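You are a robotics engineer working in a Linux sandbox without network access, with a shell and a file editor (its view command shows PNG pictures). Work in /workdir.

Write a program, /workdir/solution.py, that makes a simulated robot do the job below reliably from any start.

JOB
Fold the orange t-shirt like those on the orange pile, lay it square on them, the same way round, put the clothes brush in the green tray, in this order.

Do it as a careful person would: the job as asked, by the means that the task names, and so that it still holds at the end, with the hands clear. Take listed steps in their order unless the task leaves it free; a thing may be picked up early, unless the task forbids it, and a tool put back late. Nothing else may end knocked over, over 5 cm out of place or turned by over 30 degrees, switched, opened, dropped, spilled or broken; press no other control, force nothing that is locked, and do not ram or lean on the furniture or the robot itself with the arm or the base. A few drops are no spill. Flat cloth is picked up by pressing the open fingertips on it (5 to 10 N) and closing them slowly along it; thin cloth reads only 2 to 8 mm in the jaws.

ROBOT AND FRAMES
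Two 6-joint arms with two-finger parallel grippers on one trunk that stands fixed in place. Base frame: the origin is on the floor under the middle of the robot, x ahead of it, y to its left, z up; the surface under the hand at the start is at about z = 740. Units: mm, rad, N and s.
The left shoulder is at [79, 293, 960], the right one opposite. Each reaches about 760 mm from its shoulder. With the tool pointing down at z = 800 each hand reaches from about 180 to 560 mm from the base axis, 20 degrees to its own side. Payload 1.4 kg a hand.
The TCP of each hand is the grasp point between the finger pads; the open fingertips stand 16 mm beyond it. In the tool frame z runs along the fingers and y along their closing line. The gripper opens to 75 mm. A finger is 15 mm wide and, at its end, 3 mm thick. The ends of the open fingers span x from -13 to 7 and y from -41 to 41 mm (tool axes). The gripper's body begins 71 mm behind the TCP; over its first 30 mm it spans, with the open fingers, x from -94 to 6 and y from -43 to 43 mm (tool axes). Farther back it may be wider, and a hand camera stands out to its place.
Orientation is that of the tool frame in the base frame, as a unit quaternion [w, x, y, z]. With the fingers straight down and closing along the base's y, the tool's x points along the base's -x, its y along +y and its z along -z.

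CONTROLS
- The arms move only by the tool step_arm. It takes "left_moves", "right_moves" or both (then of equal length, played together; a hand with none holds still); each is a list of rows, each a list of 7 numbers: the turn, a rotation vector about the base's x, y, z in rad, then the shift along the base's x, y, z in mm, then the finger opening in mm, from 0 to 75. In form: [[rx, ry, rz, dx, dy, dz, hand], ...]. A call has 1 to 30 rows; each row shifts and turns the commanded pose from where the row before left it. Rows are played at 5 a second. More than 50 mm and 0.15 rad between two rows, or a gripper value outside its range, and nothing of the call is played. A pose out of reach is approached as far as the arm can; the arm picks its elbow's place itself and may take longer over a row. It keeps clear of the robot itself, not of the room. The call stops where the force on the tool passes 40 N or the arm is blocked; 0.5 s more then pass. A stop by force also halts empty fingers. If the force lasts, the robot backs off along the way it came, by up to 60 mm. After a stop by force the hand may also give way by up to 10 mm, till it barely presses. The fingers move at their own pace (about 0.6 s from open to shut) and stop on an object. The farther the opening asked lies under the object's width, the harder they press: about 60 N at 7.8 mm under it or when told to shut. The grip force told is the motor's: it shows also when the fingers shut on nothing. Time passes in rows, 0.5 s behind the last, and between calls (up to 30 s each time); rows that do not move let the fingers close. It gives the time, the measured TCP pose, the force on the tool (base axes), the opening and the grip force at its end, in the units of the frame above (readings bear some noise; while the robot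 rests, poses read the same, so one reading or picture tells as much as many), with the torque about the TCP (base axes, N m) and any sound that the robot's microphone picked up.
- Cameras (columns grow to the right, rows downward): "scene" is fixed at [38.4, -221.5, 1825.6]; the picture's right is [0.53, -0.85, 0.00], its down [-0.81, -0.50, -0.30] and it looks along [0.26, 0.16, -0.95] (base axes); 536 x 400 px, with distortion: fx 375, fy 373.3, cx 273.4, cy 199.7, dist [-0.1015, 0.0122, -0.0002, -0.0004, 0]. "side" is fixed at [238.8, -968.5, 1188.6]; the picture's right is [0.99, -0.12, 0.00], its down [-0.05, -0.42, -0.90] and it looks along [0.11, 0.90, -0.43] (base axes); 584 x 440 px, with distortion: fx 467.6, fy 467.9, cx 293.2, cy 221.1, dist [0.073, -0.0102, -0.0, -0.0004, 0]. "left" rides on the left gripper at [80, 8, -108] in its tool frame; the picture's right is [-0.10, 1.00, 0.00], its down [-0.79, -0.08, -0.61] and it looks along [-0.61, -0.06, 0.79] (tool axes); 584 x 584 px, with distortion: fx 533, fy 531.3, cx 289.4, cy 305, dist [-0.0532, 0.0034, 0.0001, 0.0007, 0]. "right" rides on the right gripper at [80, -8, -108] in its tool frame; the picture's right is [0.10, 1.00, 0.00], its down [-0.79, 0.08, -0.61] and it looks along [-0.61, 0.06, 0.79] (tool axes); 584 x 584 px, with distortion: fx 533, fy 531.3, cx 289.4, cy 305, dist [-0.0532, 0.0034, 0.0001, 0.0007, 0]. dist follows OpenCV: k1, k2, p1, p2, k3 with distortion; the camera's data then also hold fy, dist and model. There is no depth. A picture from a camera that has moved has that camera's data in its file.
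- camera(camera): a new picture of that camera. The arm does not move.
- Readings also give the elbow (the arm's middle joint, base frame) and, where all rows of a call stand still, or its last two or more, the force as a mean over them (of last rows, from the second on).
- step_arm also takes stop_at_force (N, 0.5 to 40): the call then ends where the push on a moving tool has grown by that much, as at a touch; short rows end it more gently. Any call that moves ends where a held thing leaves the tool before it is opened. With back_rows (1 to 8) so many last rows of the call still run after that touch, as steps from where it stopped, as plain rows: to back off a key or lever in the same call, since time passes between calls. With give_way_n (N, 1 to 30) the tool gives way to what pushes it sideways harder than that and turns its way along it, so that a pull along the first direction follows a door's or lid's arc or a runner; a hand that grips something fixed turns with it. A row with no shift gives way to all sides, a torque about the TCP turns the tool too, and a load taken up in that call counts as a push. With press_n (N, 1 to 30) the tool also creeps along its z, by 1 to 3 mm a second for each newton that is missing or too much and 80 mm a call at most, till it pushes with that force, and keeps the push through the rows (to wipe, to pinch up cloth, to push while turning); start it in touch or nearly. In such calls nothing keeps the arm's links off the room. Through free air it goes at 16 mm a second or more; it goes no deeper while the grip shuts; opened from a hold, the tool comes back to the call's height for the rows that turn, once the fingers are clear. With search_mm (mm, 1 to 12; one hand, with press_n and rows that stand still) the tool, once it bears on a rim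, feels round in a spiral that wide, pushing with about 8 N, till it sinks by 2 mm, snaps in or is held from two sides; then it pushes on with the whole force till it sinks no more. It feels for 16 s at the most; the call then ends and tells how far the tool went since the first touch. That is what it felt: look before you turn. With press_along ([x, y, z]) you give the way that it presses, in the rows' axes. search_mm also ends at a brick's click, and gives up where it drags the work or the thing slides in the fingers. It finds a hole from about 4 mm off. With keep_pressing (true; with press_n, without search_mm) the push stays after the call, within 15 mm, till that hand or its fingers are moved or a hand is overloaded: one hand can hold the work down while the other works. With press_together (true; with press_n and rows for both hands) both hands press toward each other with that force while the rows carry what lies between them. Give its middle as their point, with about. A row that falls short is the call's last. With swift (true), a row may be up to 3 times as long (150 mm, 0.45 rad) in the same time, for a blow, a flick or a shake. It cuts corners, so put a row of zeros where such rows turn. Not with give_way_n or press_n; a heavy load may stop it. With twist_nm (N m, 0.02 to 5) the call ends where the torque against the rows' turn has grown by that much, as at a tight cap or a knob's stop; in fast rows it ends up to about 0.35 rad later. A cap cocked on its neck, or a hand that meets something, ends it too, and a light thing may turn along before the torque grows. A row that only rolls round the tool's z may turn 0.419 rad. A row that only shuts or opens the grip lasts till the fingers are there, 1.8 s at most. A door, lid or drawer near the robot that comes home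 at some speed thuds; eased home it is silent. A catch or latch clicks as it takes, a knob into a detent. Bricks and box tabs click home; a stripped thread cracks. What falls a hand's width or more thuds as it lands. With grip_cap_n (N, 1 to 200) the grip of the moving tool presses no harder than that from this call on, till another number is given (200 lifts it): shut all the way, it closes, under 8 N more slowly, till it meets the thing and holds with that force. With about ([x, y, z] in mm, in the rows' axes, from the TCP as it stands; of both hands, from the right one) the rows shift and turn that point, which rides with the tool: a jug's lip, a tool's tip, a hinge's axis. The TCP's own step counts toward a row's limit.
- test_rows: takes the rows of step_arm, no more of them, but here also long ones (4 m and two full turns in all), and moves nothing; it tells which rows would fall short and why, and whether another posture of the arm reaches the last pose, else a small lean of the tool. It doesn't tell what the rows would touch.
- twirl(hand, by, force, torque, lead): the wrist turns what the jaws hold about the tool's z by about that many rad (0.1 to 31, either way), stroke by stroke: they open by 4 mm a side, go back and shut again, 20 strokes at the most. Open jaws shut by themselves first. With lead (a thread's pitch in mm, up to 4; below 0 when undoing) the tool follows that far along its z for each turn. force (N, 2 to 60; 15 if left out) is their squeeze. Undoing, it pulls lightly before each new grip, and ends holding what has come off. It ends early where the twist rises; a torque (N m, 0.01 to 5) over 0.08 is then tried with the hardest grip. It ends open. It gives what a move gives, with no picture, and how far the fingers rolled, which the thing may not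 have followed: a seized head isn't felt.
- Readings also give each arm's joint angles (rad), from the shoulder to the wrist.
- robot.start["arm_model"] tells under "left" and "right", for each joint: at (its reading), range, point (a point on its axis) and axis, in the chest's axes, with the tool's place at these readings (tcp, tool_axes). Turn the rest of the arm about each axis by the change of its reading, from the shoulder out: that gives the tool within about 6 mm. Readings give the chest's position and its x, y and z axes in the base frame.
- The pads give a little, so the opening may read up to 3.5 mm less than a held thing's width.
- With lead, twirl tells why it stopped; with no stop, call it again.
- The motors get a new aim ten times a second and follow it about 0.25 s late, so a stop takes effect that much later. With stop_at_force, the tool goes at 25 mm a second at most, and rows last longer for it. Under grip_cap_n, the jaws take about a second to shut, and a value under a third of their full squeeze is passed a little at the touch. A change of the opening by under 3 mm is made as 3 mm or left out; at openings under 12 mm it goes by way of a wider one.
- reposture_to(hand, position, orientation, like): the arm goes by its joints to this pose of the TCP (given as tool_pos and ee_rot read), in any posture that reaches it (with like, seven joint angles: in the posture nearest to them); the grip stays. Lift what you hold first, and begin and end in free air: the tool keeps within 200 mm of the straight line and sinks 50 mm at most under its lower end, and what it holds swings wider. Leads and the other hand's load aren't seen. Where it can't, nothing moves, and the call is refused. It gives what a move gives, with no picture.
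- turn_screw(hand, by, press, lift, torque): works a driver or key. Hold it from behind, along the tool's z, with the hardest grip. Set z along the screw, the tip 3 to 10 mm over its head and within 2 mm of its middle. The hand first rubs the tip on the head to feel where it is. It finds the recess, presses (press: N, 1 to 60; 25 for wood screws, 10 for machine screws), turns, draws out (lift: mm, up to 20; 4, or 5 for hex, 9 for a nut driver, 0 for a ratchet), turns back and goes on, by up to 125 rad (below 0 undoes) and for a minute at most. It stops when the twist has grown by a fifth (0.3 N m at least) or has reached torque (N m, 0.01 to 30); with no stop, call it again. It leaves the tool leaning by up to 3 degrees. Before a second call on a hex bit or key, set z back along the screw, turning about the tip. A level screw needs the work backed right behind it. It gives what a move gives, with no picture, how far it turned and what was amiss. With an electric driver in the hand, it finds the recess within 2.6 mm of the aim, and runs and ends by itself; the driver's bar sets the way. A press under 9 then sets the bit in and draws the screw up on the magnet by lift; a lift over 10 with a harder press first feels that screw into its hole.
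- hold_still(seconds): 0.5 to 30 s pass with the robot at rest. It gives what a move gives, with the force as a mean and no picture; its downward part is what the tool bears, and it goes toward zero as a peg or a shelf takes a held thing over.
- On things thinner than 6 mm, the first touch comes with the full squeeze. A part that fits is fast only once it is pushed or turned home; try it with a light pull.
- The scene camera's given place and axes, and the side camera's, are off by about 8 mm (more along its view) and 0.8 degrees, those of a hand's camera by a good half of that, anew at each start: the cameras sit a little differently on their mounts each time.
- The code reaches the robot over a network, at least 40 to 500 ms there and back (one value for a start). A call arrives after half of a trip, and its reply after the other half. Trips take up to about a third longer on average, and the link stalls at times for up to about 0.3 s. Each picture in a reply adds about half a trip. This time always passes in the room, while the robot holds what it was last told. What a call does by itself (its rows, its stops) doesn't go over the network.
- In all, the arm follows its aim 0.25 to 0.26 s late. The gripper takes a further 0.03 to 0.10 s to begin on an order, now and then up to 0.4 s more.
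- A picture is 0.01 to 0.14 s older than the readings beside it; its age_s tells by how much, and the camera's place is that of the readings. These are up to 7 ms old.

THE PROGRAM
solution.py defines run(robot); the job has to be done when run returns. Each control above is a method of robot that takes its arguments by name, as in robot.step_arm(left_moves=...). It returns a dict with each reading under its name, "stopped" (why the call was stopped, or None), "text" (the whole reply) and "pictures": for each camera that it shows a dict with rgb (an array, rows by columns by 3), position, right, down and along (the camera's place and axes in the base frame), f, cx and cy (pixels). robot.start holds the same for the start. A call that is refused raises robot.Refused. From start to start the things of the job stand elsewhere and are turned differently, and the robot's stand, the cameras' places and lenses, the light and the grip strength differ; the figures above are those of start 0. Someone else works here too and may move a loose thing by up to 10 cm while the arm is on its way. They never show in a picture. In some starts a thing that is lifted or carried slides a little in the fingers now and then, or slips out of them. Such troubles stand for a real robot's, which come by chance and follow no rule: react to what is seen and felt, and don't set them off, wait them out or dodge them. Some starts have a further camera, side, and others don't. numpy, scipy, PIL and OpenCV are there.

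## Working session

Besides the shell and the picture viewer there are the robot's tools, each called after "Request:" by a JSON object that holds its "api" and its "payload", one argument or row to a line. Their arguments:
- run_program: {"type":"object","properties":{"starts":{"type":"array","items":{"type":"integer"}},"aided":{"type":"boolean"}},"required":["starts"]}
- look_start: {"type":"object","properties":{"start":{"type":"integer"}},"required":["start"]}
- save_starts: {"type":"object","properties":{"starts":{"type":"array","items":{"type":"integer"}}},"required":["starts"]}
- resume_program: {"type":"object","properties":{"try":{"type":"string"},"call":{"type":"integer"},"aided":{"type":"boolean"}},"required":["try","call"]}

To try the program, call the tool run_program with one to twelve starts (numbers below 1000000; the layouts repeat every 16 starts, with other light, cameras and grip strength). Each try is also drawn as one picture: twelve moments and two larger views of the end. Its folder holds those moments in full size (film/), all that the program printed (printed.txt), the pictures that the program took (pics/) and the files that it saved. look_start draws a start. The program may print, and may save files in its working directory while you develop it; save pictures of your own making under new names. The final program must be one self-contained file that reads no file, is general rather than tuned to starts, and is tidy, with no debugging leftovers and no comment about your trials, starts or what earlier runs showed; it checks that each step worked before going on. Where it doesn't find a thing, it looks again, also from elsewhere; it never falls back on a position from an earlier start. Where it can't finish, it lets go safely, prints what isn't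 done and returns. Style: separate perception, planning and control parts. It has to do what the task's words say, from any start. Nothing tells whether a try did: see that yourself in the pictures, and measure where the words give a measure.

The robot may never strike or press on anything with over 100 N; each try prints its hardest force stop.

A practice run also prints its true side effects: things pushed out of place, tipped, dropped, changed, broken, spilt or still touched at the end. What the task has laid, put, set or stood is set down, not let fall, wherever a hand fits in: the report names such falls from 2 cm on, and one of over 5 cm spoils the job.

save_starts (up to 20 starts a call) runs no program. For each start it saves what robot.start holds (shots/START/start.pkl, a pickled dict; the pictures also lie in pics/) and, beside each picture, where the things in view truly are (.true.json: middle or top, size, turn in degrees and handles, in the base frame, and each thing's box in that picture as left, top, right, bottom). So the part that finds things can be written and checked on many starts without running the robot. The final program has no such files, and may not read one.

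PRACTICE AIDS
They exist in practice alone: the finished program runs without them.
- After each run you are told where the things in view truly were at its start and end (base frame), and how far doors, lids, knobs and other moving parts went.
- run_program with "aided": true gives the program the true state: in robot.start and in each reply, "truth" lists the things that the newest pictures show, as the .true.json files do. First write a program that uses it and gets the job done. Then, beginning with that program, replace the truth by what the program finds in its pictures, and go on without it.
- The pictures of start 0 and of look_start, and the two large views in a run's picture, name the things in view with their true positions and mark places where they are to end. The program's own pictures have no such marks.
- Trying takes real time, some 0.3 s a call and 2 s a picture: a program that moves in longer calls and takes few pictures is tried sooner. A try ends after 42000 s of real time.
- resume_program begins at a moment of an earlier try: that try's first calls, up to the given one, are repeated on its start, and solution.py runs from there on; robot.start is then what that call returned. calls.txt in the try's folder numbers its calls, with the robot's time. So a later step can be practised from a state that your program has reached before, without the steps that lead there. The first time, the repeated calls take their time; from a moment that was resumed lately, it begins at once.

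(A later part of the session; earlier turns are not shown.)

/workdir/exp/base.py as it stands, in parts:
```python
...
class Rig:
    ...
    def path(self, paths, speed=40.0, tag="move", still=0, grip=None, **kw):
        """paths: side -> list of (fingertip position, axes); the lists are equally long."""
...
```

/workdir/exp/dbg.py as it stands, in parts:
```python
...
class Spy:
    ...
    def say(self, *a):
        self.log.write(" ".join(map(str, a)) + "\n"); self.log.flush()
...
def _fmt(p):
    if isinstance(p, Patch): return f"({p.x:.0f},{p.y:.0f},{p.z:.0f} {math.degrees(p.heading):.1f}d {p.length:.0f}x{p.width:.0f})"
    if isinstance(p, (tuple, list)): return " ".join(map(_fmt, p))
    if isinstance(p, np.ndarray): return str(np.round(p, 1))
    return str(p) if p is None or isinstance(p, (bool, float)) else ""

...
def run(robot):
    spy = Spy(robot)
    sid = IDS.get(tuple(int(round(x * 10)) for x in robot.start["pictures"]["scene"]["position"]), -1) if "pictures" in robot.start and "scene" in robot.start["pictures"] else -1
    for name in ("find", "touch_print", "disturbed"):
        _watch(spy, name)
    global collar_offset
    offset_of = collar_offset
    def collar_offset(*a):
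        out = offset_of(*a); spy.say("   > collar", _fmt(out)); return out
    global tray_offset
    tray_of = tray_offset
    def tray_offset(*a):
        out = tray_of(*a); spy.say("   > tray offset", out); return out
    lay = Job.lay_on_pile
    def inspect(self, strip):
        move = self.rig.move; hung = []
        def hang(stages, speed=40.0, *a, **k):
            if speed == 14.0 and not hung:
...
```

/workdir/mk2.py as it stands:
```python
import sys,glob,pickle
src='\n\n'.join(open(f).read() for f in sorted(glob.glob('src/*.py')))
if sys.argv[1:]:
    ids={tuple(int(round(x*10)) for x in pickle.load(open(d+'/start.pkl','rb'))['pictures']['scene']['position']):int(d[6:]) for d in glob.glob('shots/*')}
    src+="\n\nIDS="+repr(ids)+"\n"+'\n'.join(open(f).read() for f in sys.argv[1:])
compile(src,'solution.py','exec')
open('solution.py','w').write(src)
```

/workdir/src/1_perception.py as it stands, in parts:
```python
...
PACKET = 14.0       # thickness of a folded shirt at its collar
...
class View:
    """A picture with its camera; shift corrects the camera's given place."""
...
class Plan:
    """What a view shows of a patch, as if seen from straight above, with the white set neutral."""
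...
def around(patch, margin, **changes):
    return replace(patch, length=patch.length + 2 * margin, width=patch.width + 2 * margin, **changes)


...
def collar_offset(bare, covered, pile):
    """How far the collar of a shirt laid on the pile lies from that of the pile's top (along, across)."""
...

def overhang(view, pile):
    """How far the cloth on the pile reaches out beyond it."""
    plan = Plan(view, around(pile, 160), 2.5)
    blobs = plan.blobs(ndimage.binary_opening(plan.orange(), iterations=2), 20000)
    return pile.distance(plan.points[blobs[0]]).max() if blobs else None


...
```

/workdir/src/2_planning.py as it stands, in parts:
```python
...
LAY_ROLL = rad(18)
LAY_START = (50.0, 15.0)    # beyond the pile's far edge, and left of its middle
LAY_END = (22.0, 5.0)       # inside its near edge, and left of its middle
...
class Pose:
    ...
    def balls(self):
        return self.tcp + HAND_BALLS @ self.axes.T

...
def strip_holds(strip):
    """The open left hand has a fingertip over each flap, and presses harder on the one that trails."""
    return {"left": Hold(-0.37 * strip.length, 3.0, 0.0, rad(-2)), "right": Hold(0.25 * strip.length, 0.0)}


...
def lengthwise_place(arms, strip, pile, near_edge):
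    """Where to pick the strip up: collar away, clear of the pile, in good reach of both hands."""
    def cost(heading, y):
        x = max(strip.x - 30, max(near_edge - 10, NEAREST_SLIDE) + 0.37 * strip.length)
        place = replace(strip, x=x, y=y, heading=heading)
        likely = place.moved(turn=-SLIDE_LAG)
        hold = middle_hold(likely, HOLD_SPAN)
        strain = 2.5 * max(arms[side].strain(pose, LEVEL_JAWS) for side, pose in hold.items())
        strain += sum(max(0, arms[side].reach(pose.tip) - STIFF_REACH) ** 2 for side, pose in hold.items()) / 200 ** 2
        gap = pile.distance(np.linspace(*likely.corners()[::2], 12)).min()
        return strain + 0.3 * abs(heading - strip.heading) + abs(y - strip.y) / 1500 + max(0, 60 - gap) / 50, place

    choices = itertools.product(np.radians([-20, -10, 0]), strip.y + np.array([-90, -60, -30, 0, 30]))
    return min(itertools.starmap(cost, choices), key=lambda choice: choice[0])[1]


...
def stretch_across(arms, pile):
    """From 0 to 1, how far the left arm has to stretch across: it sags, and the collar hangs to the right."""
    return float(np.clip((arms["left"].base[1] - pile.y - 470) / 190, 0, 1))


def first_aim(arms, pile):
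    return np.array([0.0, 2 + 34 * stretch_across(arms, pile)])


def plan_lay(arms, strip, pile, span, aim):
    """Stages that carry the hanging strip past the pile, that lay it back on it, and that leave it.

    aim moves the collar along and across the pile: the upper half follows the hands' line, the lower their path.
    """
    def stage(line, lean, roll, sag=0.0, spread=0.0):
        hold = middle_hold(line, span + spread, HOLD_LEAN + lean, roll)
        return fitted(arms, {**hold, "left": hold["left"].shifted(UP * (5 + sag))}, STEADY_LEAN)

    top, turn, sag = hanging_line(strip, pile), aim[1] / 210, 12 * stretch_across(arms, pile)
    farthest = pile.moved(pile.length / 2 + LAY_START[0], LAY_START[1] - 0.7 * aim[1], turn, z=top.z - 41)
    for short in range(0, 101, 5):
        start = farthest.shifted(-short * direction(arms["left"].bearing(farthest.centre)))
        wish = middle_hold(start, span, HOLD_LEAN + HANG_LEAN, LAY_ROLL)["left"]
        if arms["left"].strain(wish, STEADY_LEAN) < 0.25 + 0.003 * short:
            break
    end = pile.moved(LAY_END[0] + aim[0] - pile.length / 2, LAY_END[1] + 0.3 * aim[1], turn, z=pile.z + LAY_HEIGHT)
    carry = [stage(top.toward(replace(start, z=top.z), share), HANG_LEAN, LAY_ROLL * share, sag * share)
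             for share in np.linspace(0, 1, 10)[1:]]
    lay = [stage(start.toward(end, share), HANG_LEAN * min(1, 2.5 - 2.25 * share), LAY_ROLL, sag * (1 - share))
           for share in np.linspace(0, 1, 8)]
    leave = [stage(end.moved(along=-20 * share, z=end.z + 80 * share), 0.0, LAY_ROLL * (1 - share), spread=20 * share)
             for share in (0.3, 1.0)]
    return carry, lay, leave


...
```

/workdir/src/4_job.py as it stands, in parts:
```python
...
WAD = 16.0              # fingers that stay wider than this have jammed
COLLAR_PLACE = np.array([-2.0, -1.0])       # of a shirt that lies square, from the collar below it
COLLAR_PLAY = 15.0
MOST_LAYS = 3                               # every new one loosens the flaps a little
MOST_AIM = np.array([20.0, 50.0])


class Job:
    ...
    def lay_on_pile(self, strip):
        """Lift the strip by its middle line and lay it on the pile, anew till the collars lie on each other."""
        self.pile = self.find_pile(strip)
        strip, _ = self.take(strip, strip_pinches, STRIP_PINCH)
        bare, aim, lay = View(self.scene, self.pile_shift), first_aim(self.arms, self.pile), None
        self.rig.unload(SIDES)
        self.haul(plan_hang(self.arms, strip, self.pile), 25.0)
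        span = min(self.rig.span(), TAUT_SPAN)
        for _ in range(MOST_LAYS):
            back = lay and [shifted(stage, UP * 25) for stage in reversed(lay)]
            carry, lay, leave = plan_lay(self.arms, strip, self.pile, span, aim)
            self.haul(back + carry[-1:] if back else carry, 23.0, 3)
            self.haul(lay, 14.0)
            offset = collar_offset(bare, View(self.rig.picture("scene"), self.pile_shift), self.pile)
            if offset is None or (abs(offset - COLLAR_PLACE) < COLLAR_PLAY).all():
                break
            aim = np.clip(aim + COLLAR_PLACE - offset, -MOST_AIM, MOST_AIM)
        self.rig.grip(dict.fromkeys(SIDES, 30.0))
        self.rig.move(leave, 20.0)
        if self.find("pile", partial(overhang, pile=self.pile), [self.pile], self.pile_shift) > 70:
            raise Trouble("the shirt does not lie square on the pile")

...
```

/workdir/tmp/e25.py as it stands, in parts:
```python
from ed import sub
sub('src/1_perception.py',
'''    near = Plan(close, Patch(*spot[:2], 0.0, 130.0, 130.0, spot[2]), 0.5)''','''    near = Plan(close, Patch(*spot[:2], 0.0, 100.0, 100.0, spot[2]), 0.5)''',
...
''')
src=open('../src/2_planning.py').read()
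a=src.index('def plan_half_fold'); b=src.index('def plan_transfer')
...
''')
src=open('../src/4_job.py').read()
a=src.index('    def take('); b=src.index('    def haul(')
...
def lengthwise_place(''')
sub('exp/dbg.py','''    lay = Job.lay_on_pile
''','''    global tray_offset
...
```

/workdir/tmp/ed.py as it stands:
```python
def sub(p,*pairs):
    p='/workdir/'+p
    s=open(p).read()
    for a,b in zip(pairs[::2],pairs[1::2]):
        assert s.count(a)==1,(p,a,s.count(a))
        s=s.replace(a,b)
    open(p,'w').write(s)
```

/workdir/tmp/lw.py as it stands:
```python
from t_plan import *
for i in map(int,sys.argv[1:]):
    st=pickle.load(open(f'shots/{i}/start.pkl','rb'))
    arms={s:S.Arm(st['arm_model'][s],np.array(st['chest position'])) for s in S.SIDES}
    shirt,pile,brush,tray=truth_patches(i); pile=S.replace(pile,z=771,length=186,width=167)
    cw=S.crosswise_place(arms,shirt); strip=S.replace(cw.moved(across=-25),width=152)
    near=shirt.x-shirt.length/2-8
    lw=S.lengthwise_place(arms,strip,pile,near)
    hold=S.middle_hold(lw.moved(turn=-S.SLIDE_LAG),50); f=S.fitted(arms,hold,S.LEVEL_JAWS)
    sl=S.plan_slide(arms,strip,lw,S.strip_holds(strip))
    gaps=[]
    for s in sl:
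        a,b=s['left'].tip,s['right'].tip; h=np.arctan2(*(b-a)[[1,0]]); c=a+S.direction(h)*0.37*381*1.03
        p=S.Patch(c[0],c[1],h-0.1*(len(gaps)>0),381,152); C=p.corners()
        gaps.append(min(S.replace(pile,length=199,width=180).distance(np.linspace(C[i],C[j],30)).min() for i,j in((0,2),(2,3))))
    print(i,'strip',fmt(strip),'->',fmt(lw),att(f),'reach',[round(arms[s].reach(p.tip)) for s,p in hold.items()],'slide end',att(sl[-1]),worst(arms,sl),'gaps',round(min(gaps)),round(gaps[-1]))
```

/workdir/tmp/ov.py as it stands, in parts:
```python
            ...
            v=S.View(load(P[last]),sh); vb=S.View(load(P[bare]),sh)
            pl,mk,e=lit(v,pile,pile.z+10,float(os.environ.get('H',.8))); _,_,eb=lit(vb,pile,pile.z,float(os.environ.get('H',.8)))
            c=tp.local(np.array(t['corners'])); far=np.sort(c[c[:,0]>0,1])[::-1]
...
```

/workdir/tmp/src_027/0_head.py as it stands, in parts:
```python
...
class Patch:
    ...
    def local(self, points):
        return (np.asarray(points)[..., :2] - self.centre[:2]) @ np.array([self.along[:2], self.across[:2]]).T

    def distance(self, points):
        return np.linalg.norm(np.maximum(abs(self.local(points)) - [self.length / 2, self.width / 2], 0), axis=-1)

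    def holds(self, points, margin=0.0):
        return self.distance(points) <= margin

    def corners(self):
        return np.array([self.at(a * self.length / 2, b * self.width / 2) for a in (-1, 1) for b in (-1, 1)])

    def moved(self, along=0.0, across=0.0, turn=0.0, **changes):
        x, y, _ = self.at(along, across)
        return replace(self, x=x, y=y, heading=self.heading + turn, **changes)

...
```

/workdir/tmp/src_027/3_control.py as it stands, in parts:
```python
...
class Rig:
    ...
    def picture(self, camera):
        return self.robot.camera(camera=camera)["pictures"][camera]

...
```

View /workdir/tmp/a.png

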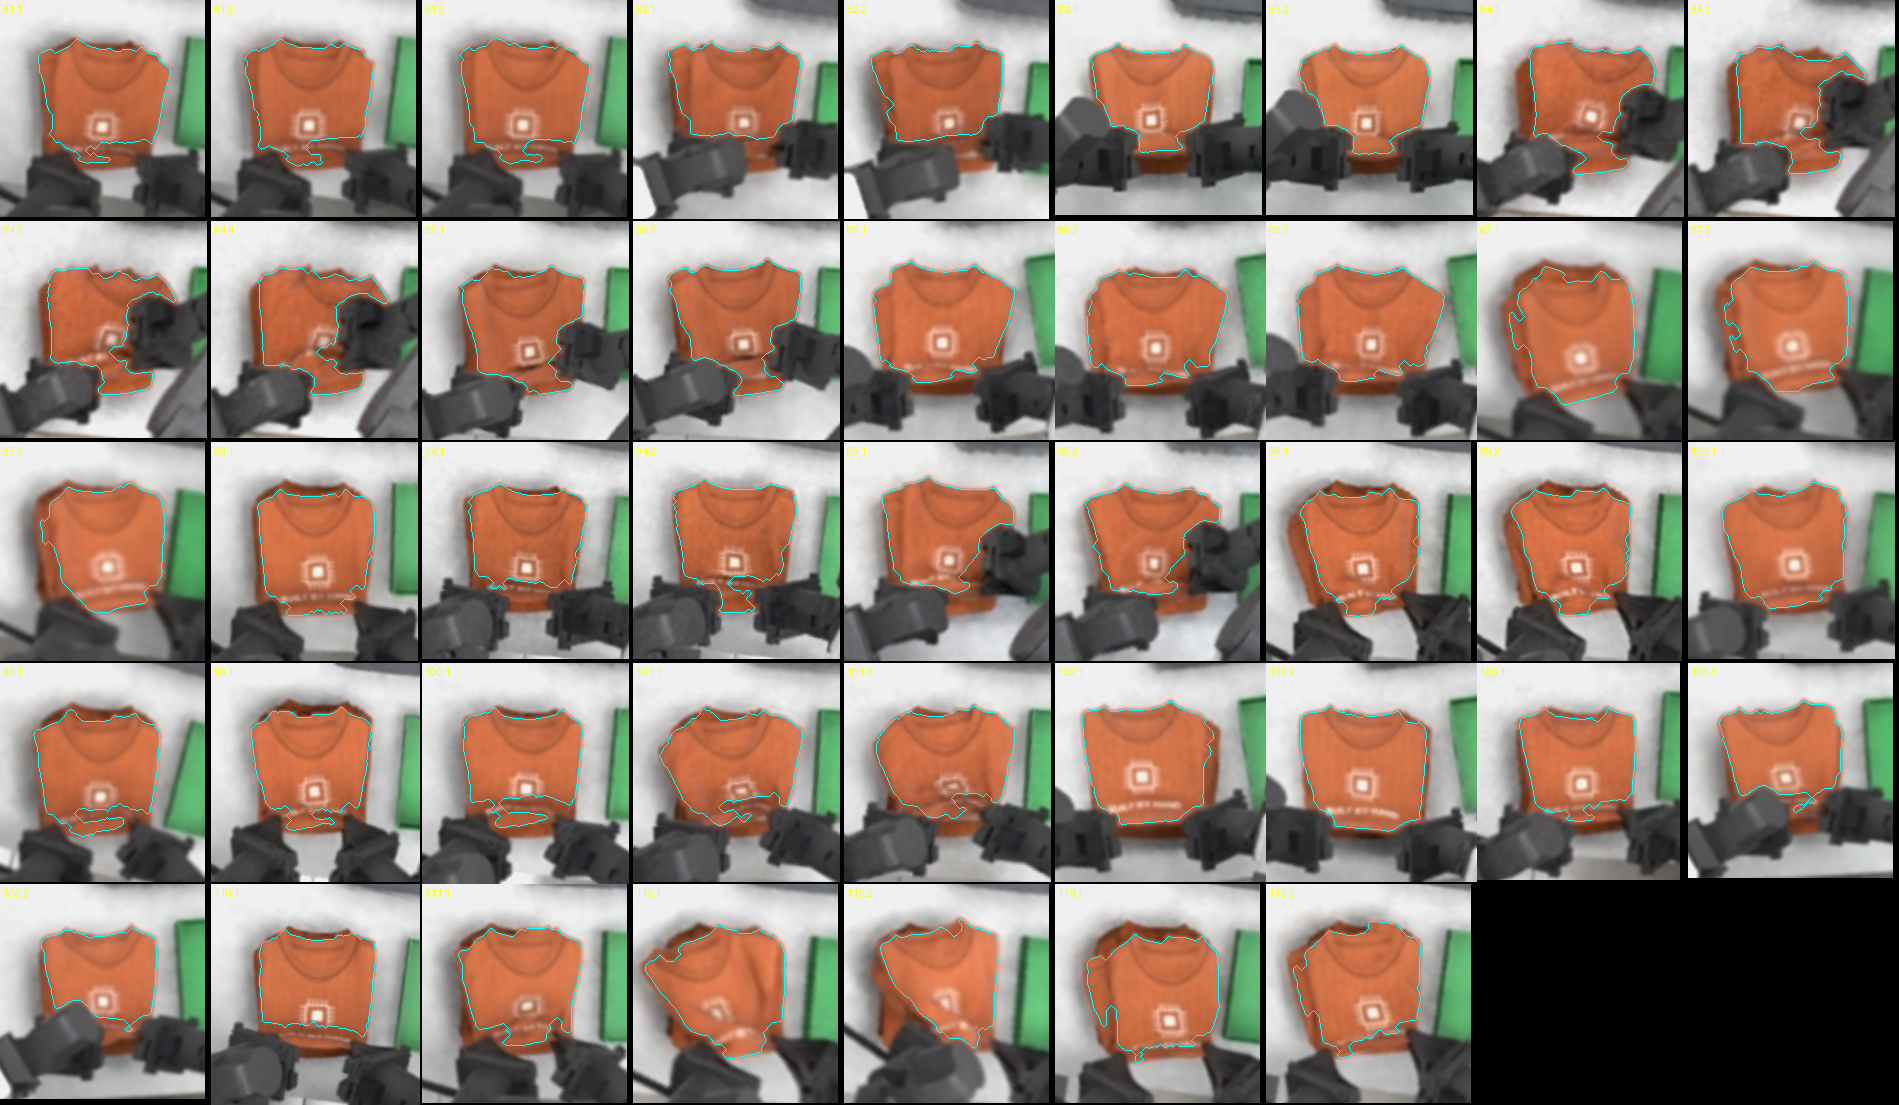

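```bash
cd /workdir && cd tmp && python3 - <<'E'
from ed import sub
sub('src/1_perception.py',
'''def overhang(view, pile):''','''def lit_edges(view, pile):
    """The right and the left edge of the cloth on the pile's far half, without the shaded flanks."""
    plan = Plan(view, around(pile, 70), 1.5)
    orange = plan.orange()
    lit = orange & (plan.red > 0.8 * np.percentile(plan.red[orange & pile.holds(plan.points)], 55))
    lit = ndimage.binary_closing(ndimage.binary_opening(lit, iterations=2), iterations=4)
    blobs = plan.blobs(lit & pile.moved(along=45.0, length=50.0, width=400.0).holds(plan.points), 3000)
    return np.percentile(pile.local(plan.points[blobs[0]])[:, 1], [0, 100]) if blobs else None


def lay_errors(bare, covered, pile):
    """How far a laid shirt is off: its collar along and across the pile, and its lower half across it."""
    collar = collar_offset(bare, covered, pile)
    if collar is None:
        return np.zeros(3)
    below, laid = lit_edges(bare, pile), lit_edges(covered, replace(pile, z=pile.z + PACKET - 4))
    if below is None or laid is None:
        return np.array([*collar, 0.0])
    outward = np.array([-1, 1])
    beyond_collar_half = (laid - below) * outward - np.maximum(collar[1] * outward, 0)
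    return np.array([*collar, np.maximum(beyond_collar_half - 3, 0) @ outward])


def overhang(view, pile):''')
sub('src/2_planning.py',
'LAY_START = (50.0, 15.0) ','LAY_START = (50.0, 8.0)  ',
'''    return np.array([0.0, 2 + 34 * stretch_across(arms, pile)])''','''    return np.array([0.0, 2 + 34 * stretch_across(arms, pile), 0.0])''',
'''    aim moves the collar along and across the pile: the upper half follows the hands' line, the lower their path.
''','''    aim moves the collar along and across the pile, and the lower half across it: the upper half follows
    the line through the hands, the lower one their path.
''',
'''LAY_START[1] - 0.7 * aim[1], turn''','''LAY_START[1] - 0.7 * aim[1] + 1.5 * aim[2], turn''',
'''        gap = pile.distance(np.linspace(*likely.corners()[::2], 12)).min()
''','''        gap = pile.distance([*np.linspace(*likely.corners()[::2], 12), hold["right"].balls[0]]).min()
''',
'''max(0, 60 - gap) / 50, place''','''max(0, 50 - gap) / 25, place''',
'''np.array([-90, -60, -30, 0, 30])''','''np.arange(-75, 31, 15)''')
sub('src/4_job.py',
'''COLLAR_PLACE = np.array([-2.0, -1.0])       # of a shirt that lies square, from the collar below it
COLLAR_PLAY = 15.0
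MOST_LAYS = 3                               # every new one loosens the flaps a little
MOST_AIM = np.array([20.0, 50.0])
''','''LAY_PLAY = 15.0         # how far the collar or the lower half may lie off
MOST_LAYS = 3           # every new one loosens the flaps a little
MOST_AIM = np.array([20.0, 50.0, 30.0])
''',
'''            offset = collar_offset(bare, View(self.rig.picture("scene"), self.pile_shift), self.pile)
            if offset is None or (abs(offset - COLLAR_PLACE) < COLLAR_PLAY).all():
                break
            aim = np.clip(aim + COLLAR_PLACE - offset, -MOST_AIM, MOST_AIM)
''','''            errors = lay_errors(bare, View(self.rig.picture("scene"), self.pile_shift), self.pile)
            if abs(errors).max() <= LAY_PLAY:
                break
            aim = np.clip(aim - errors, -MOST_AIM, MOST_AIM)
''')
sub('exp/dbg.py',
'''    global tray_offset''','''    global lay_errors
    errors_of = lay_errors
    def lay_errors(*a):
        out = errors_of(*a); spy.say("   > errors", _fmt(out)); return out
    global tray_offset''')
E
cd .. && python3 tmp/lw.py 0 1 2 3 4 5 6 7 8 9 10 11 12 13 14 15 | cut -c1-150; sed -i 's/pl,mk,e=lit(v,pile/print("   ",S.lay_errors(vb,v,pile).round(),end=" "); pl,mk,e=lit(v,pile/' tmp/ov.py; python3 tmp/ov.py 025,027 | cut -c1-90
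```

```text
0 strip (467,20,-90.0d,381x152) -> (437,20,-20.0d,381x152) [-116   34    0] [64 34  0] reach [462, 449] slide end [-20   3  -2] [64 17 -2] 8 gaps 40 1
1 strip (457,70,-90.0d,381x152) -> (459,55,-20.0d,381x152) [-116   34    0] [64 34  0] reach [466, 489] slide end [-20  10  -2] [68 25 -4] 8 gaps 42 1
2 strip (452,70,-90.0d,381x152) -> (436,70,-20.0d,381x152) [-116   34    0] [64 34  0] reach [439, 481] slide end [-20   3  -2] [69 23 -3] 8 gaps 39 1
3 strip (507,170,-90.0d,381x152) -> (509,140,-20.0d,381x152) [-116   34    0] [64 34  0] reach [485, 582] slide end [-20  10  -2] [ 72  42 -20] 8 gaps
4 strip (507,-30,-90.0d,381x152) -> (509,0,-10.0d,381x152) [-106   34    0] [74 34  0] reach [527, 503] slide end [-10  10  -2] [63 32 -6] 8 gaps 38 1
5 strip (467,20,-90.0d,381x152) -> (437,20,-20.0d,381x152) [-116   34    0] [64 34  0] reach [463, 449] slide end [-20   3  -2] [64 17 -2] 8 gaps 48 1
6 strip (507,70,-90.0d,381x152) -> (509,70,-20.0d,381x152) [-116   31    0] [64 34  0] reach [506, 537] slide end [-20  10  -2] [65 37 -7] 8 gaps 44 1
7 strip (407,170,-90.0d,381x152) -> (436,125,-20.0d,381x152) [-116   34    0] [64 34  0] reach [419, 520] slide end [-20   3  -2] [77 31 -6] 8 gaps 35
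8 strip (432,20,-90.0d,381x152) -> (436,20,-20.0d,381x152) [-116   34    0] [64 34  0] reach [462, 448] slide end [-20   3  -2] [65 17 -2] 8 gaps 56 1
9 strip (507,120,-90.0d,381x152) -> (509,90,-20.0d,381x152) [-116   33    0] [64 34  0] reach [499, 549] slide end [-20  10  -2] [68 40 -8] 8 gaps 34 
10 strip (472,20,-90.0d,381x152) -> (459,20,-20.0d,381x152) [-116   34    0] [64 34  0] reach [482, 467] slide end [-20  10  -2] [64 21 -3] 8 gaps 52 
11 strip (457,120,-90.0d,381x152) -> (459,90,-20.0d,381x152) [-116   34    0] [64 34  0] reach [452, 511] slide end [-20  10  -2] [71 30 -5] 8 gaps 41
12 strip (472,20,-90.0d,381x152) -> (459,20,-20.0d,381x152) [-116   34    0] [64 34  0] reach [482, 467] slide end [-20  10  -2] [64 21 -3] 8 gaps 54 
13 strip (422,120,-90.0d,381x152) -> (436,90,-20.0d,381x152) [-116   34    0] [64 34  0] reach [431, 495] slide end [-20   3  -2] [73 26 -4] 8 gaps 43
14 strip (417,120,-90.0d,381x152) -> (436,90,-20.0d,381x152) [-116   34    0] [64 34  0] reach [431, 495] slide end [-20   3  -2] [74 26 -4] 8 gaps 31
15 strip (482,-30,-90.0d,381x152) -> (452,0,-20.0d,381x152) [-116   34    0] [64 34  0] reach [486, 449] slide end [-20  10  -2] [60 17 -2] 8 gaps 47 
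    [-3. -9. -8.] 025 81 1 seen [  96. -102.] bare [ 90. -81.] true [ 93. -89.] err [  3. 
    [-2.  9. -6.] 025 81 2 seen [102. -90.] bare [ 90. -81.] true [ 98. -80.] err [  4. -1
    [-2. -6. -8.] 025 81 3 seen [ 95. -98.] bare [ 90. -81.] true [ 91. -83.] err [  4. -1
    [ -2. -15.   2.] 025 82 1 seen [ 99. -98.] bare [ 96. -81.] true [ 95. -92.] err [ 4. 
    [-3.  3. 11.] 025 82 2 seen [113. -84.] bare [ 96. -81.] true [107. -80.] err [ 5. -4.
    [ 2. 14.  0.] 025 83 1 seen [102. -82.] bare [ 92. -84.] true [ 94. -77.] err [ 8. -6.
    [-3.  2.  6.] 025 83 2 seen [105. -90.] bare [ 92. -84.] true [ 99. -85.] err [ 6. -5.
    [  3. -39.   0.] 025 84 1 seen [  75. -111.] bare [ 95. -82.] true [ 70. -87.] err [  
    [ -4. -33.   0.] 025 84 2 seen [  84. -111.] bare [ 95. -82.] true [ 73. -82.] err [ 1
    [  0. -34.   0.] 025 84 3 seen [  84. -108.] bare [ 95. -82.] true [ 69. -84.] err [ 1
    [  0. -28.   0.] 025 84 4 seen [  84. -111.] bare [ 95. -82.] true [ 74. -87.] err [ 1
    [-15.   8.  -3.] 025 85 1 seen [ 96. -89.] bare [ 95. -83.] true [ 97. -87.] err [-1. 
    [-3.  0. -8.] 025 85 2 seen [101. -96.] bare [ 95. -83.] true [ 97. -94.] err [ 3. -2.
    [2. 8. 4.] 025 86 1 seen [114. -98.] bare [ 92. -87.] true [  79. -103.] err [35.  5.]
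    [-8.  9. -3.] 025 86 2 seen [ 111. -100.] bare [ 92. -87.] true [  83. -105.] err [28.
    [-2. -4.  2.] 025 86 3 seen [ 111. -110.] bare [ 92. -87.] true [ 104. -115.] err [7. 
    [-22.   8.   2.] 025 87 1 seen [105. -81.] bare [ 95. -81.] true [ 96. -68.] err [  9.
    [-4.  8. -3.] 025 87 2 seen [ 99. -87.] bare [ 95. -81.] true [103. -71.] err [ -4. -1
    [-3. -2. -9.] 025 87 3 seen [ 93. -95.] bare [ 95. -81.] true [ 92. -82.] err [  1. -1
    [-6.  0. -5.] 025 93 1 seen [ 86. -90.] bare [ 93. -83.] true [ 85. -82.] err [ 1. -8.
    [ -8. -10.   0.] 025 94 1 seen [ 86. -92.] bare [ 92. -84.] true [ 88. -86.] err [-3. 
    [ 2. -3. -0.] 025 94 2 seen [ 95. -90.] bare [ 92. -84.] true [ 88. -93.] err [6. 3.] 
    [  2. -10.  -5.] 025 95 1 seen [  96. -101.] bare [ 93. -83.] true [ 95. -71.] err [  
    [-2.  6. -2.] 025 95 2 seen [108. -93.] bare [ 93. -83.] true [101. -95.] err [7. 2.] 
    [-6. 10.  0.] 025 99 1 seen [102. -75.] bare [ 92. -81.] true [ 93. -70.] err [ 9. -5.
    [-3.  3.  4.] 025 99 2 seen [102. -76.] bare [ 92. -81.] true [105. -80.] err [-3.  4.
    [-3.  4.  4.] 025 103 1 seen [104. -83.] bare [ 92. -84.] true [ 98. -76.] err [ 5. -7
    [-12.   3.   8.] 027 96 1 seen [104. -85.] bare [ 90. -82.] true [103. -87.] err [0. 2
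    [-6.  8.  0.] 027 98 1 seen [ 96. -84.] bare [ 92. -86.] true [ 91. -80.] err [ 5. -4.
    [-3. -9.  2.] 027 100 1 seen [ 93. -86.] bare [ 89. -86.] true [ 86. -85.] err [ 7. -0
    [-14.   8.   0.] 027 101 1 seen [116. -99.] bare [ 92. -83.] true [  92. -102.] err [2
    [-8.  6. -9.] 027 101 2 seen [ 106. -101.] bare [ 92. -83.] true [  79. -105.] err [27
    [ 8. 28.  0.] 027 102 1 seen [117. -80.] bare [ 92. -84.] true [111. -65.] err [  6. -
    [-3.  8.  6.] 027 102 2 seen [108. -82.] bare [ 92. -84.] true [ 99. -84.] err [9. 1.]
    [ 2. -4.  0.] 027 105 1 seen [ 89. -86.] bare [ 91. -81.] true [ 90. -80.] err [-2. -5
    [ 4. 16.  0.] 027 106 1 seen [107. -78.] bare [ 93. -81.] true [105. -68.] err [  1. -
    [ 3. -8.  0.] 027 106 2 seen [ 91. -81.] bare [ 93. -81.] true [ 86. -83.] err [6. 2.]
    [-9. -6.  0.] 027 110 1 seen [ 84. -90.] bare [ 92. -87.] true [ 78. -88.] err [ 6. -2
    [-3. -6.  3.] 027 111 1 seen [ 99. -86.] bare [ 93. -80.] true [ 97. -84.] err [ 2. -1
    [-4. 52.  0.] 027 115 1 seen [135. -74.] bare [ 95. -80.] true [130. -42.] err [  5. -
    [6. 9. 0.] 027 115 2 seen [ 99. -78.] bare [ 95. -80.] true [ 99. -77.] err [-0. -1.] 
    [-16. -18.  12.] 027 119 1 seen [107. -92.] bare [ 92. -81.] true [101. -88.] err [ 6.
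    [-8.  9. 12.] 027 119 2 seen [113. -78.] bare [ 92. -81.] true [111. -47.] err [  1. -
[ 6.51488648 -7.55749468] [ 8.12521656 10.53620731] bare [ 92.47674419 -82.56976744] [1.73
[-85.96185771  75.01227276] [ 8.53382159 11.40979146]
```

```bash
cd /workdir && sed -i 's/"right": Hold(0.25 \* strip.length, 0.0)/"right": Hold(0.2 * strip.length, 0.0)/' src/2_planning.py && grep -n "Hold(0.2" src/2_planning.py && python3 mk2.py exp/dbg.py
```

```text
259:    return {"left": Hold(-0.37 * strip.length, 3.0, 0.0, rad(-2)), "right": Hold(0.2 * strip.length, 0.0)}
```

Request:
{"api": "run_program", "payload": {
  "starts": [115,131,147,119,135,151,104,118,121,117,107,108],
  "aided": true
}}

```text
start 115: the program ran to its end; ended at 276 s after 121 calls; force stops 0; side effects: none; picture: runs/029_start115/film.png
truly, at the start (base frame, mm): orange shop t-shirt middle [562.0, 185.0, 742.0], its own corners (two of the hem, then the upper outer ends) [[772.0, 41.0, 742.0], [762.0, 342.0, 743.0], [453.0, 411.0, 743.0], [469.0, -49.0, 743.0]], the middle of its top edge [382.0, 179.0, 742.0], 100% lying open; clothes brush middle [480.0, 567.0, 755.0], turned -38.0 degrees; green tray top [505.0, -345.0, 744.0], turned -90.0 degrees; folded orange t-shirt middle [496.0, -166.0, 770.0], turned -86.0 degrees; folded orange t-shirt middle [503.0, -171.0, 750.0], turned -88.0 degrees; green tray middle [505.0, -345.0, 750.0], turned -90.0 degrees
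truly, at the end (base frame, mm): orange shop t-shirt middle [491.0, -153.0, 797.0], its own corners (two of the hem, then the upper outer ends) [[566.0, -141.0, 799.0], [609.0, -195.0, 789.0], [529.0, -121.0, 795.0], [539.0, -193.0, 798.0]], the middle of its top edge [582.0, -143.0, 790.0], 25% lying open; clothes brush middle [497.0, -342.0, 759.0], turned -84.0 degrees; green tray top [505.0, -345.0, 744.0], turned -90.0 degrees; green tray middle [505.0, -345.0, 750.0], turned -90.0 degrees; folded orange t-shirt middle [496.0, -166.0, 770.0], turned -86.0 degrees; folded orange t-shirt middle [503.0, -171.0, 750.0], turned -88.0 degrees

start 131: the program ran to its end; ended at 236 s after 89 calls; force stops 0; side effects: none; picture: runs/029_start131/film.png
truly, at the start (base frame, mm): orange shop t-shirt middle [562.0, 185.0, 742.0], its own corners (two of the hem, then the upper outer ends) [[772.0, 41.0, 742.0], [762.0, 342.0, 743.0], [453.0, 411.0, 743.0], [469.0, -49.0, 743.0]], the middle of its top edge [382.0, 179.0, 742.0], 100% lying open; clothes brush middle [480.0, 567.0, 755.0], turned -38.0 degrees; green tray top [505.0, -345.0, 744.0], turned -90.0 degrees; folded orange t-shirt middle [496.0, -166.0, 770.0], turned -86.0 degrees; folded orange t-shirt middle [503.0, -171.0, 750.0], turned -88.0 degrees; green tray middle [505.0, -345.0, 750.0], turned -90.0 degrees
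truly, at the end (base frame, mm): orange shop t-shirt middle [526.0, 151.0, 750.0], its own corners (two of the hem, then the upper outer ends) [[405.0, 300.0, 742.0], [339.0, 184.0, 742.0], [621.0, 146.0, 741.0], [573.0, 63.0, 745.0]], the middle of its top edge [665.0, 79.0, 743.0], 46% lying open; clothes brush middle [480.0, 567.0, 755.0], turned -38.0 degrees; green tray top [505.0, -345.0, 744.0], turned -90.0 degrees; green tray middle [505.0, -345.0, 750.0], turned -90.0 degrees; folded orange t-shirt middle [496.0, -166.0, 770.0], turned -86.0 degrees; folded orange t-shirt middle [503.0, -171.0, 750.0], turned -88.0 degrees
Not done: folding the shirt onto the pile; putting the brush in the tray (stopped in row 2 (right hand): the held thing left the tool; the commanded pose is now the measured one).

start 147: the program ran to its end; ended at 235 s after 94 calls; force stops 0; side effects: none; picture: runs/029_start147/film.png
truly, at the start (base frame, mm): orange shop t-shirt middle [562.0, 185.0, 742.0], its own corners (two of the hem, then the upper outer ends) [[772.0, 41.0, 742.0], [762.0, 342.0, 743.0], [453.0, 411.0, 743.0], [469.0, -49.0, 743.0]], the middle of its top edge [382.0, 179.0, 742.0], 100% lying open; clothes brush middle [480.0, 567.0, 755.0], turned -38.0 degrees; green tray top [505.0, -345.0, 744.0], turned -90.0 degrees; folded orange t-shirt middle [496.0, -166.0, 770.0], turned -86.0 degrees; folded orange t-shirt middle [503.0, -171.0, 750.0], turned -88.0 degrees; green tray middle [505.0, -345.0, 750.0], turned -90.0 degrees
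truly, at the end (base frame, mm): orange shop t-shirt middle [530.0, 153.0, 750.0], its own corners (two of the hem, then the upper outer ends) [[381.0, 252.0, 741.0], [344.0, 202.0, 742.0], [624.0, 160.0, 741.0], [585.0, 64.0, 746.0]], the middle of its top edge [671.0, 83.0, 742.0], 43% lying open; clothes brush middle [480.0, 567.0, 755.0], turned -38.0 degrees; green tray top [505.0, -345.0, 744.0], turned -90.0 degrees; green tray middle [505.0, -345.0, 750.0], turned -90.0 degrees; folded orange t-shirt middle [496.0, -166.0, 770.0], turned -86.0 degrees; folded orange t-shirt middle [503.0, -171.0, 750.0], turned -88.0 degrees
Not done: folding the shirt onto the pile; putting the brush in the tray (the fingers get no hold of the shirt).

start 119: the program ran to its end; ended at 293 s after 120 calls; force stops 0; side effects: none; picture: runs/029_start119/film.png
truly, at the start (base frame, mm): orange shop t-shirt middle [462.0, 185.0, 742.0], its own corners (two of the hem, then the upper outer ends) [[672.0, 41.0, 742.0], [662.0, 342.0, 743.0], [353.0, 411.0, 743.0], [369.0, -49.0, 743.0]], the middle of its top edge [282.0, 179.0, 742.0], 100% lying open; clothes brush middle [413.0, 521.0, 755.0], turned 136.0 degrees; green tray top [405.0, -345.0, 744.0], turned -90.0 degrees; folded orange t-shirt middle [382.0, -177.0, 770.0], turned -83.0 degrees; folded orange t-shirt middle [389.0, -180.0, 750.0], turned -85.0 degrees; green tray middle [405.0, -345.0, 750.0], turned -90.0 degrees
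truly, at the end (base frame, mm): orange shop t-shirt middle [381.0, -172.0, 796.0], its own corners (two of the hem, then the upper outer ends) [[454.0, -114.0, 794.0], [486.0, -197.0, 785.0], [396.0, -118.0, 789.0], [436.0, -209.0, 805.0]], the middle of its top edge [476.0, -164.0, 786.0], 26% lying open; clothes brush middle [405.0, -346.0, 759.0], turned 89.0 degrees; green tray top [405.0, -345.0, 744.0], turned -90.0 degrees; green tray middle [405.0, -345.0, 750.0], turned -90.0 degrees; folded orange t-shirt middle [382.0, -177.0, 770.0], turned -83.0 degrees; folded orange t-shirt middle [389.0, -180.0, 750.0], turned -85.0 degrees

start 135: the program ran to its end; ended at 277 s after 121 calls; force stops 0; side effects: none; picture: runs/029_start135/film.png
truly, at the start (base frame, mm): orange shop t-shirt middle [462.0, 185.0, 742.0], its own corners (two of the hem, then the upper outer ends) [[672.0, 41.0, 742.0], [662.0, 342.0, 743.0], [353.0, 411.0, 743.0], [369.0, -49.0, 743.0]], the middle of its top edge [282.0, 179.0, 742.0], 100% lying open; clothes brush middle [413.0, 521.0, 755.0], turned 136.0 degrees; green tray top [405.0, -345.0, 744.0], turned -90.0 degrees; folded orange t-shirt middle [382.0, -177.0, 770.0], turned -83.0 degrees; folded orange t-shirt middle [389.0, -180.0, 750.0], turned -85.0 degrees; green tray middle [405.0, -345.0, 750.0], turned -90.0 degrees
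truly, at the end (base frame, mm): orange shop t-shirt middle [381.0, -171.0, 794.0], its own corners (two of the hem, then the upper outer ends) [[454.0, -111.0, 789.0], [504.0, -211.0, 784.0], [404.0, -115.0, 794.0], [427.0, -211.0, 795.0]], the middle of its top edge [477.0, -164.0, 785.0], 28% lying open; clothes brush middle [402.0, -345.0, 759.0], turned 89.0 degrees; green tray top [405.0, -345.0, 744.0], turned -90.0 degrees; green tray middle [405.0, -345.0, 750.0], turned -90.0 degrees; folded orange t-shirt middle [382.0, -177.0, 770.0], turned -83.0 degrees; folded orange t-shirt middle [389.0, -180.0, 750.0], turned -85.0 degrees

start 151: the program ran to its end; ended at 286 s after 133 calls; force stops 1, the hardest at 45 N; side effects: carton was pushed out of place; picture: runs/029_start151/film.png
truly, at the start (base frame, mm): orange shop t-shirt middle [462.0, 185.0, 742.0], its own corners (two of the hem, then the upper outer ends) [[672.0, 41.0, 742.0], [662.0, 342.0, 743.0], [353.0, 411.0, 743.0], [369.0, -49.0, 743.0]], the middle of its top edge [282.0, 179.0, 742.0], 100% lying open; clothes brush middle [413.0, 521.0, 755.0], turned 136.0 degrees; green tray top [405.0, -345.0, 744.0], turned -90.0 degrees; folded orange t-shirt middle [382.0, -177.0, 770.0], turned -83.0 degrees; folded orange t-shirt middle [389.0, -180.0, 750.0], turned -85.0 degrees; green tray middle [405.0, -345.0, 750.0], turned -90.0 degrees
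truly, at the end (base frame, mm): orange shop t-shirt middle [375.0, -169.0, 794.0], its own corners (two of the hem, then the upper outer ends) [[442.0, -129.0, 791.0], [485.0, -189.0, 784.0], [411.0, -118.0, 791.0], [432.0, -190.0, 802.0]], the middle of its top edge [468.0, -164.0, 786.0], 27% lying open; clothes brush middle [408.0, -345.0, 759.0], turned 89.0 degrees; green tray top [405.0, -345.0, 744.0], turned -90.0 degrees; green tray middle [405.0, -345.0, 750.0], turned -90.0 degrees; folded orange t-shirt middle [382.0, -177.0, 770.0], turned -83.0 degrees; folded orange t-shirt middle [389.0, -180.0, 750.0], turned -85.0 degrees

start 104: the program ran to its end; ended at 594 s after 277 calls; force stops 0; side effects: none; picture: runs/029_start104/film.png
truly, at the start (base frame, mm): orange shop t-shirt middle [412.0, 35.0, 742.0], its own corners (two of the hem, then the upper outer ends) [[622.0, -109.0, 742.0], [612.0, 192.0, 743.0], [303.0, 261.0, 743.0], [319.0, -199.0, 743.0]], the middle of its top edge [232.0, 29.0, 742.0], 100% lying open; clothes brush middle [251.0, 339.0, 755.0], turned 148.0 degrees; green tray top [355.0, -495.0, 744.0], turned -90.0 degrees; folded orange t-shirt middle [333.0, -319.0, 770.0], turned -93.0 degrees; folded orange t-shirt middle [338.0, -326.0, 750.0], turned -96.0 degrees; green tray middle [355.0, -495.0, 750.0], turned -90.0 degrees
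truly, at the end (base frame, mm): orange shop t-shirt middle [326.0, -309.0, 795.0], its own corners (two of the hem, then the upper outer ends) [[408.0, -279.0, 790.0], [427.0, -363.0, 792.0], [359.0, -300.0, 785.0], [374.0, -342.0, 801.0]], the middle of its top edge [418.0, -311.0, 787.0], 26% lying open; clothes brush middle [354.0, -494.0, 759.0], turned 94.0 degrees; green tray top [355.0, -495.0, 744.0], turned -90.0 degrees; folded orange t-shirt middle [333.0, -319.0, 770.0], turned -93.0 degrees; folded orange t-shirt middle [338.0, -326.0, 750.0], turned -96.0 degrees; green tray middle [355.0, -495.0, 750.0], turned -90.0 degrees

start 118: the program ran to its end; ended at 320 s after 137 calls; force stops 0; side effects: none; picture: runs/029_start118/film.png
truly, at the start (base frame, mm): orange shop t-shirt middle [562.0, 85.0, 742.0], its own corners (two of the hem, then the upper outer ends) [[772.0, -59.0, 742.0], [762.0, 242.0, 743.0], [453.0, 311.0, 743.0], [469.0, -149.0, 743.0]], the middle of its top edge [382.0, 79.0, 742.0], 100% lying open; clothes brush middle [483.0, 399.0, 755.0], turned 127.0 degrees; green tray top [505.0, -445.0, 744.0], turned -90.0 degrees; folded orange t-shirt middle [495.0, -268.0, 770.0], turned -98.0 degrees; folded orange t-shirt middle [498.0, -275.0, 750.0], turned -100.0 degrees
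truly, at the end (base frame, mm): orange shop t-shirt middle [486.0, -250.0, 793.0], its own corners (two of the hem, then the upper outer ends) [[574.0, -217.0, 786.0], [539.0, -320.0, 801.0], [532.0, -250.0, 789.0], [546.0, -279.0, 790.0]], the middle of its top edge [579.0, -269.0, 783.0], 30% lying open; clothes brush middle [505.0, -443.0, 759.0], turned 96.0 degrees; green tray top [505.0, -445.0, 744.0], turned -90.0 degrees; green tray middle [505.0, -445.0, 750.0], turned -90.0 degrees; folded orange t-shirt middle [495.0, -268.0, 770.0], turned -98.0 degrees; folded orange t-shirt middle [498.0, -275.0, 750.0], turned -100.0 degrees

start 121: the program ran to its end; ended at 284 s after 125 calls; force stops 0; side effects: none; picture: runs/029_start121/film.png
truly, at the start (base frame, mm): orange shop t-shirt middle [562.0, 135.0, 742.0], its own corners (two of the hem, then the upper outer ends) [[772.0, -9.0, 742.0], [762.0, 292.0, 743.0], [453.0, 361.0, 743.0], [469.0, -99.0, 743.0]], the middle of its top edge [382.0, 129.0, 742.0], 100% lying open; clothes brush middle [456.0, 459.0, 755.0], turned 80.0 degrees; green tray top [505.0, -395.0, 744.0], turned -90.0 degrees; folded orange t-shirt middle [454.0, -214.0, 770.0], turned -87.0 degrees; folded orange t-shirt middle [461.0, -221.0, 750.0], turned -89.0 degrees
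truly, at the end (base frame, mm): orange shop t-shirt middle [440.0, -208.0, 795.0], its own corners (two of the hem, then the upper outer ends) [[513.0, -175.0, 789.0], [532.0, -227.0, 789.0], [486.0, -180.0, 790.0], [473.0, -229.0, 800.0]], the middle of its top edge [533.0, -197.0, 783.0], 26% lying open; clothes brush middle [497.0, -395.0, 763.0], turned 94.0 degrees; green tray top [505.0, -395.0, 744.0], turned -90.0 degrees; green tray middle [505.0, -395.0, 750.0], turned -90.0 degrees; folded orange t-shirt middle [454.0, -215.0, 770.0], turned -87.0 degrees; folded orange t-shirt middle [461.0, -221.0, 750.0], turned -89.0 degrees

start 117: the program ran to its end; ended at 271 s after 120 calls; force stops 0; side effects: none; picture: runs/029_start117/film.png
truly, at the start (base frame, mm): orange shop t-shirt middle [462.0, 35.0, 742.0], its own corners (two of the hem, then the upper outer ends) [[672.0, -109.0, 742.0], [662.0, 192.0, 743.0], [353.0, 261.0, 743.0], [369.0, -199.0, 743.0]], the middle of its top edge [282.0, 29.0, 742.0], 100% lying open; clothes brush middle [415.0, 429.0, 755.0], turned -62.0 degrees; green tray top [405.0, -495.0, 744.0], turned -90.0 degrees; folded orange t-shirt middle [384.0, -318.0, 770.0], turned -87.0 degrees; folded orange t-shirt middle [391.0, -324.0, 750.0], turned -90.0 degrees
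truly, at the end (base frame, mm): orange shop t-shirt middle [370.0, -310.0, 795.0], its own corners (two of the hem, then the upper outer ends) [[444.0, -289.0, 795.0], [470.0, -335.0, 790.0], [431.0, -286.0, 797.0], [418.0, -338.0, 803.0]], the middle of its top edge [456.0, -295.0, 789.0], 27% lying open; clothes brush middle [400.0, -494.0, 759.0], turned -91.0 degrees; green tray top [405.0, -495.0, 744.0], turned -90.0 degrees; green tray middle [405.0, -495.0, 750.0], turned -90.0 degrees; folded orange t-shirt middle [384.0, -318.0, 770.0], turned -87.0 degrees; folded orange t-shirt middle [391.0, -324.0, 750.0], turned -90.0 degrees

start 107: the program ran to its end; ended at 296 s after 123 calls; force stops 0; side effects: none; picture: runs/029_start107/film.png
truly, at the start (base frame, mm): orange shop t-shirt middle [512.0, 135.0, 742.0], its own corners (two of the hem, then the upper outer ends) [[722.0, -9.0, 742.0], [712.0, 292.0, 743.0], [403.0, 361.0, 743.0], [419.0, -99.0, 743.0]], the middle of its top edge [332.0, 129.0, 742.0], 100% lying open; clothes brush middle [484.0, 485.0, 755.0], turned 75.0 degrees; green tray top [455.0, -395.0, 744.0], turned -90.0 degrees; folded orange t-shirt middle [404.0, -218.0, 770.0], turned -89.0 degrees; folded orange t-shirt middle [411.0, -224.0, 750.0], turned -92.0 degrees
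truly, at the end (base frame, mm): orange shop t-shirt middle [396.0, -218.0, 794.0], its own corners (two of the hem, then the upper outer ends) [[487.0, -178.0, 789.0], [487.0, -255.0, 794.0], [428.0, -179.0, 789.0], [431.0, -271.0, 800.0]], the middle of its top edge [487.0, -224.0, 790.0], 26% lying open; clothes brush middle [453.0, -393.0, 759.0], turned 90.0 degrees; green tray top [455.0, -395.0, 744.0], turned -90.0 degrees; green tray middle [455.0, -395.0, 750.0], turned -90.0 degrees; crushed cardboard box middle [284.0, -850.0, 870.0], turned 0.0 degrees; folded orange t-shirt middle [404.0, -218.0, 770.0], turned -89.0 degrees; folded orange t-shirt middle [411.0, -224.0, 750.0], turned -92.0 degrees

start 108: the program ran to its end; ended at 280 s after 129 calls; force stops 0; side effects: none; picture: runs/029_start108/film.png
truly, at the start (base frame, mm): orange shop t-shirt middle [512.0, 35.0, 742.0], its own corners (two of the hem, then the upper outer ends) [[722.0, -109.0, 742.0], [712.0, 192.0, 743.0], [403.0, 261.0, 743.0], [419.0, -199.0, 743.0]], the middle of its top edge [332.0, 29.0, 742.0], 100% lying open; clothes brush middle [461.0, 353.0, 755.0], turned -67.0 degrees; green tray top [455.0, -495.0, 744.0], turned -90.0 degrees; folded orange t-shirt middle [438.0, -321.0, 770.0], turned -89.0 degrees; folded orange t-shirt middle [445.0, -327.0, 750.0], turned -91.0 degrees
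truly, at the end (base frame, mm): orange shop t-shirt middle [431.0, -318.0, 795.0], its own corners (two of the hem, then the upper outer ends) [[517.0, -301.0, 791.0], [526.0, -350.0, 790.0], [468.0, -304.0, 791.0], [477.0, -347.0, 804.0]], the middle of its top edge [524.0, -321.0, 792.0], 27% lying open; clothes brush middle [453.0, -494.0, 759.0], turned -94.0 degrees; green tray top [455.0, -495.0, 744.0], turned -90.0 degrees; folded orange t-shirt middle [438.0, -321.0, 770.0], turned -89.0 degrees; folded orange t-shirt middle [445.0, -327.0, 750.0], turned -91.0 degrees; green tray middle [455.0, -495.0, 750.0], turned -90.0 degrees
```

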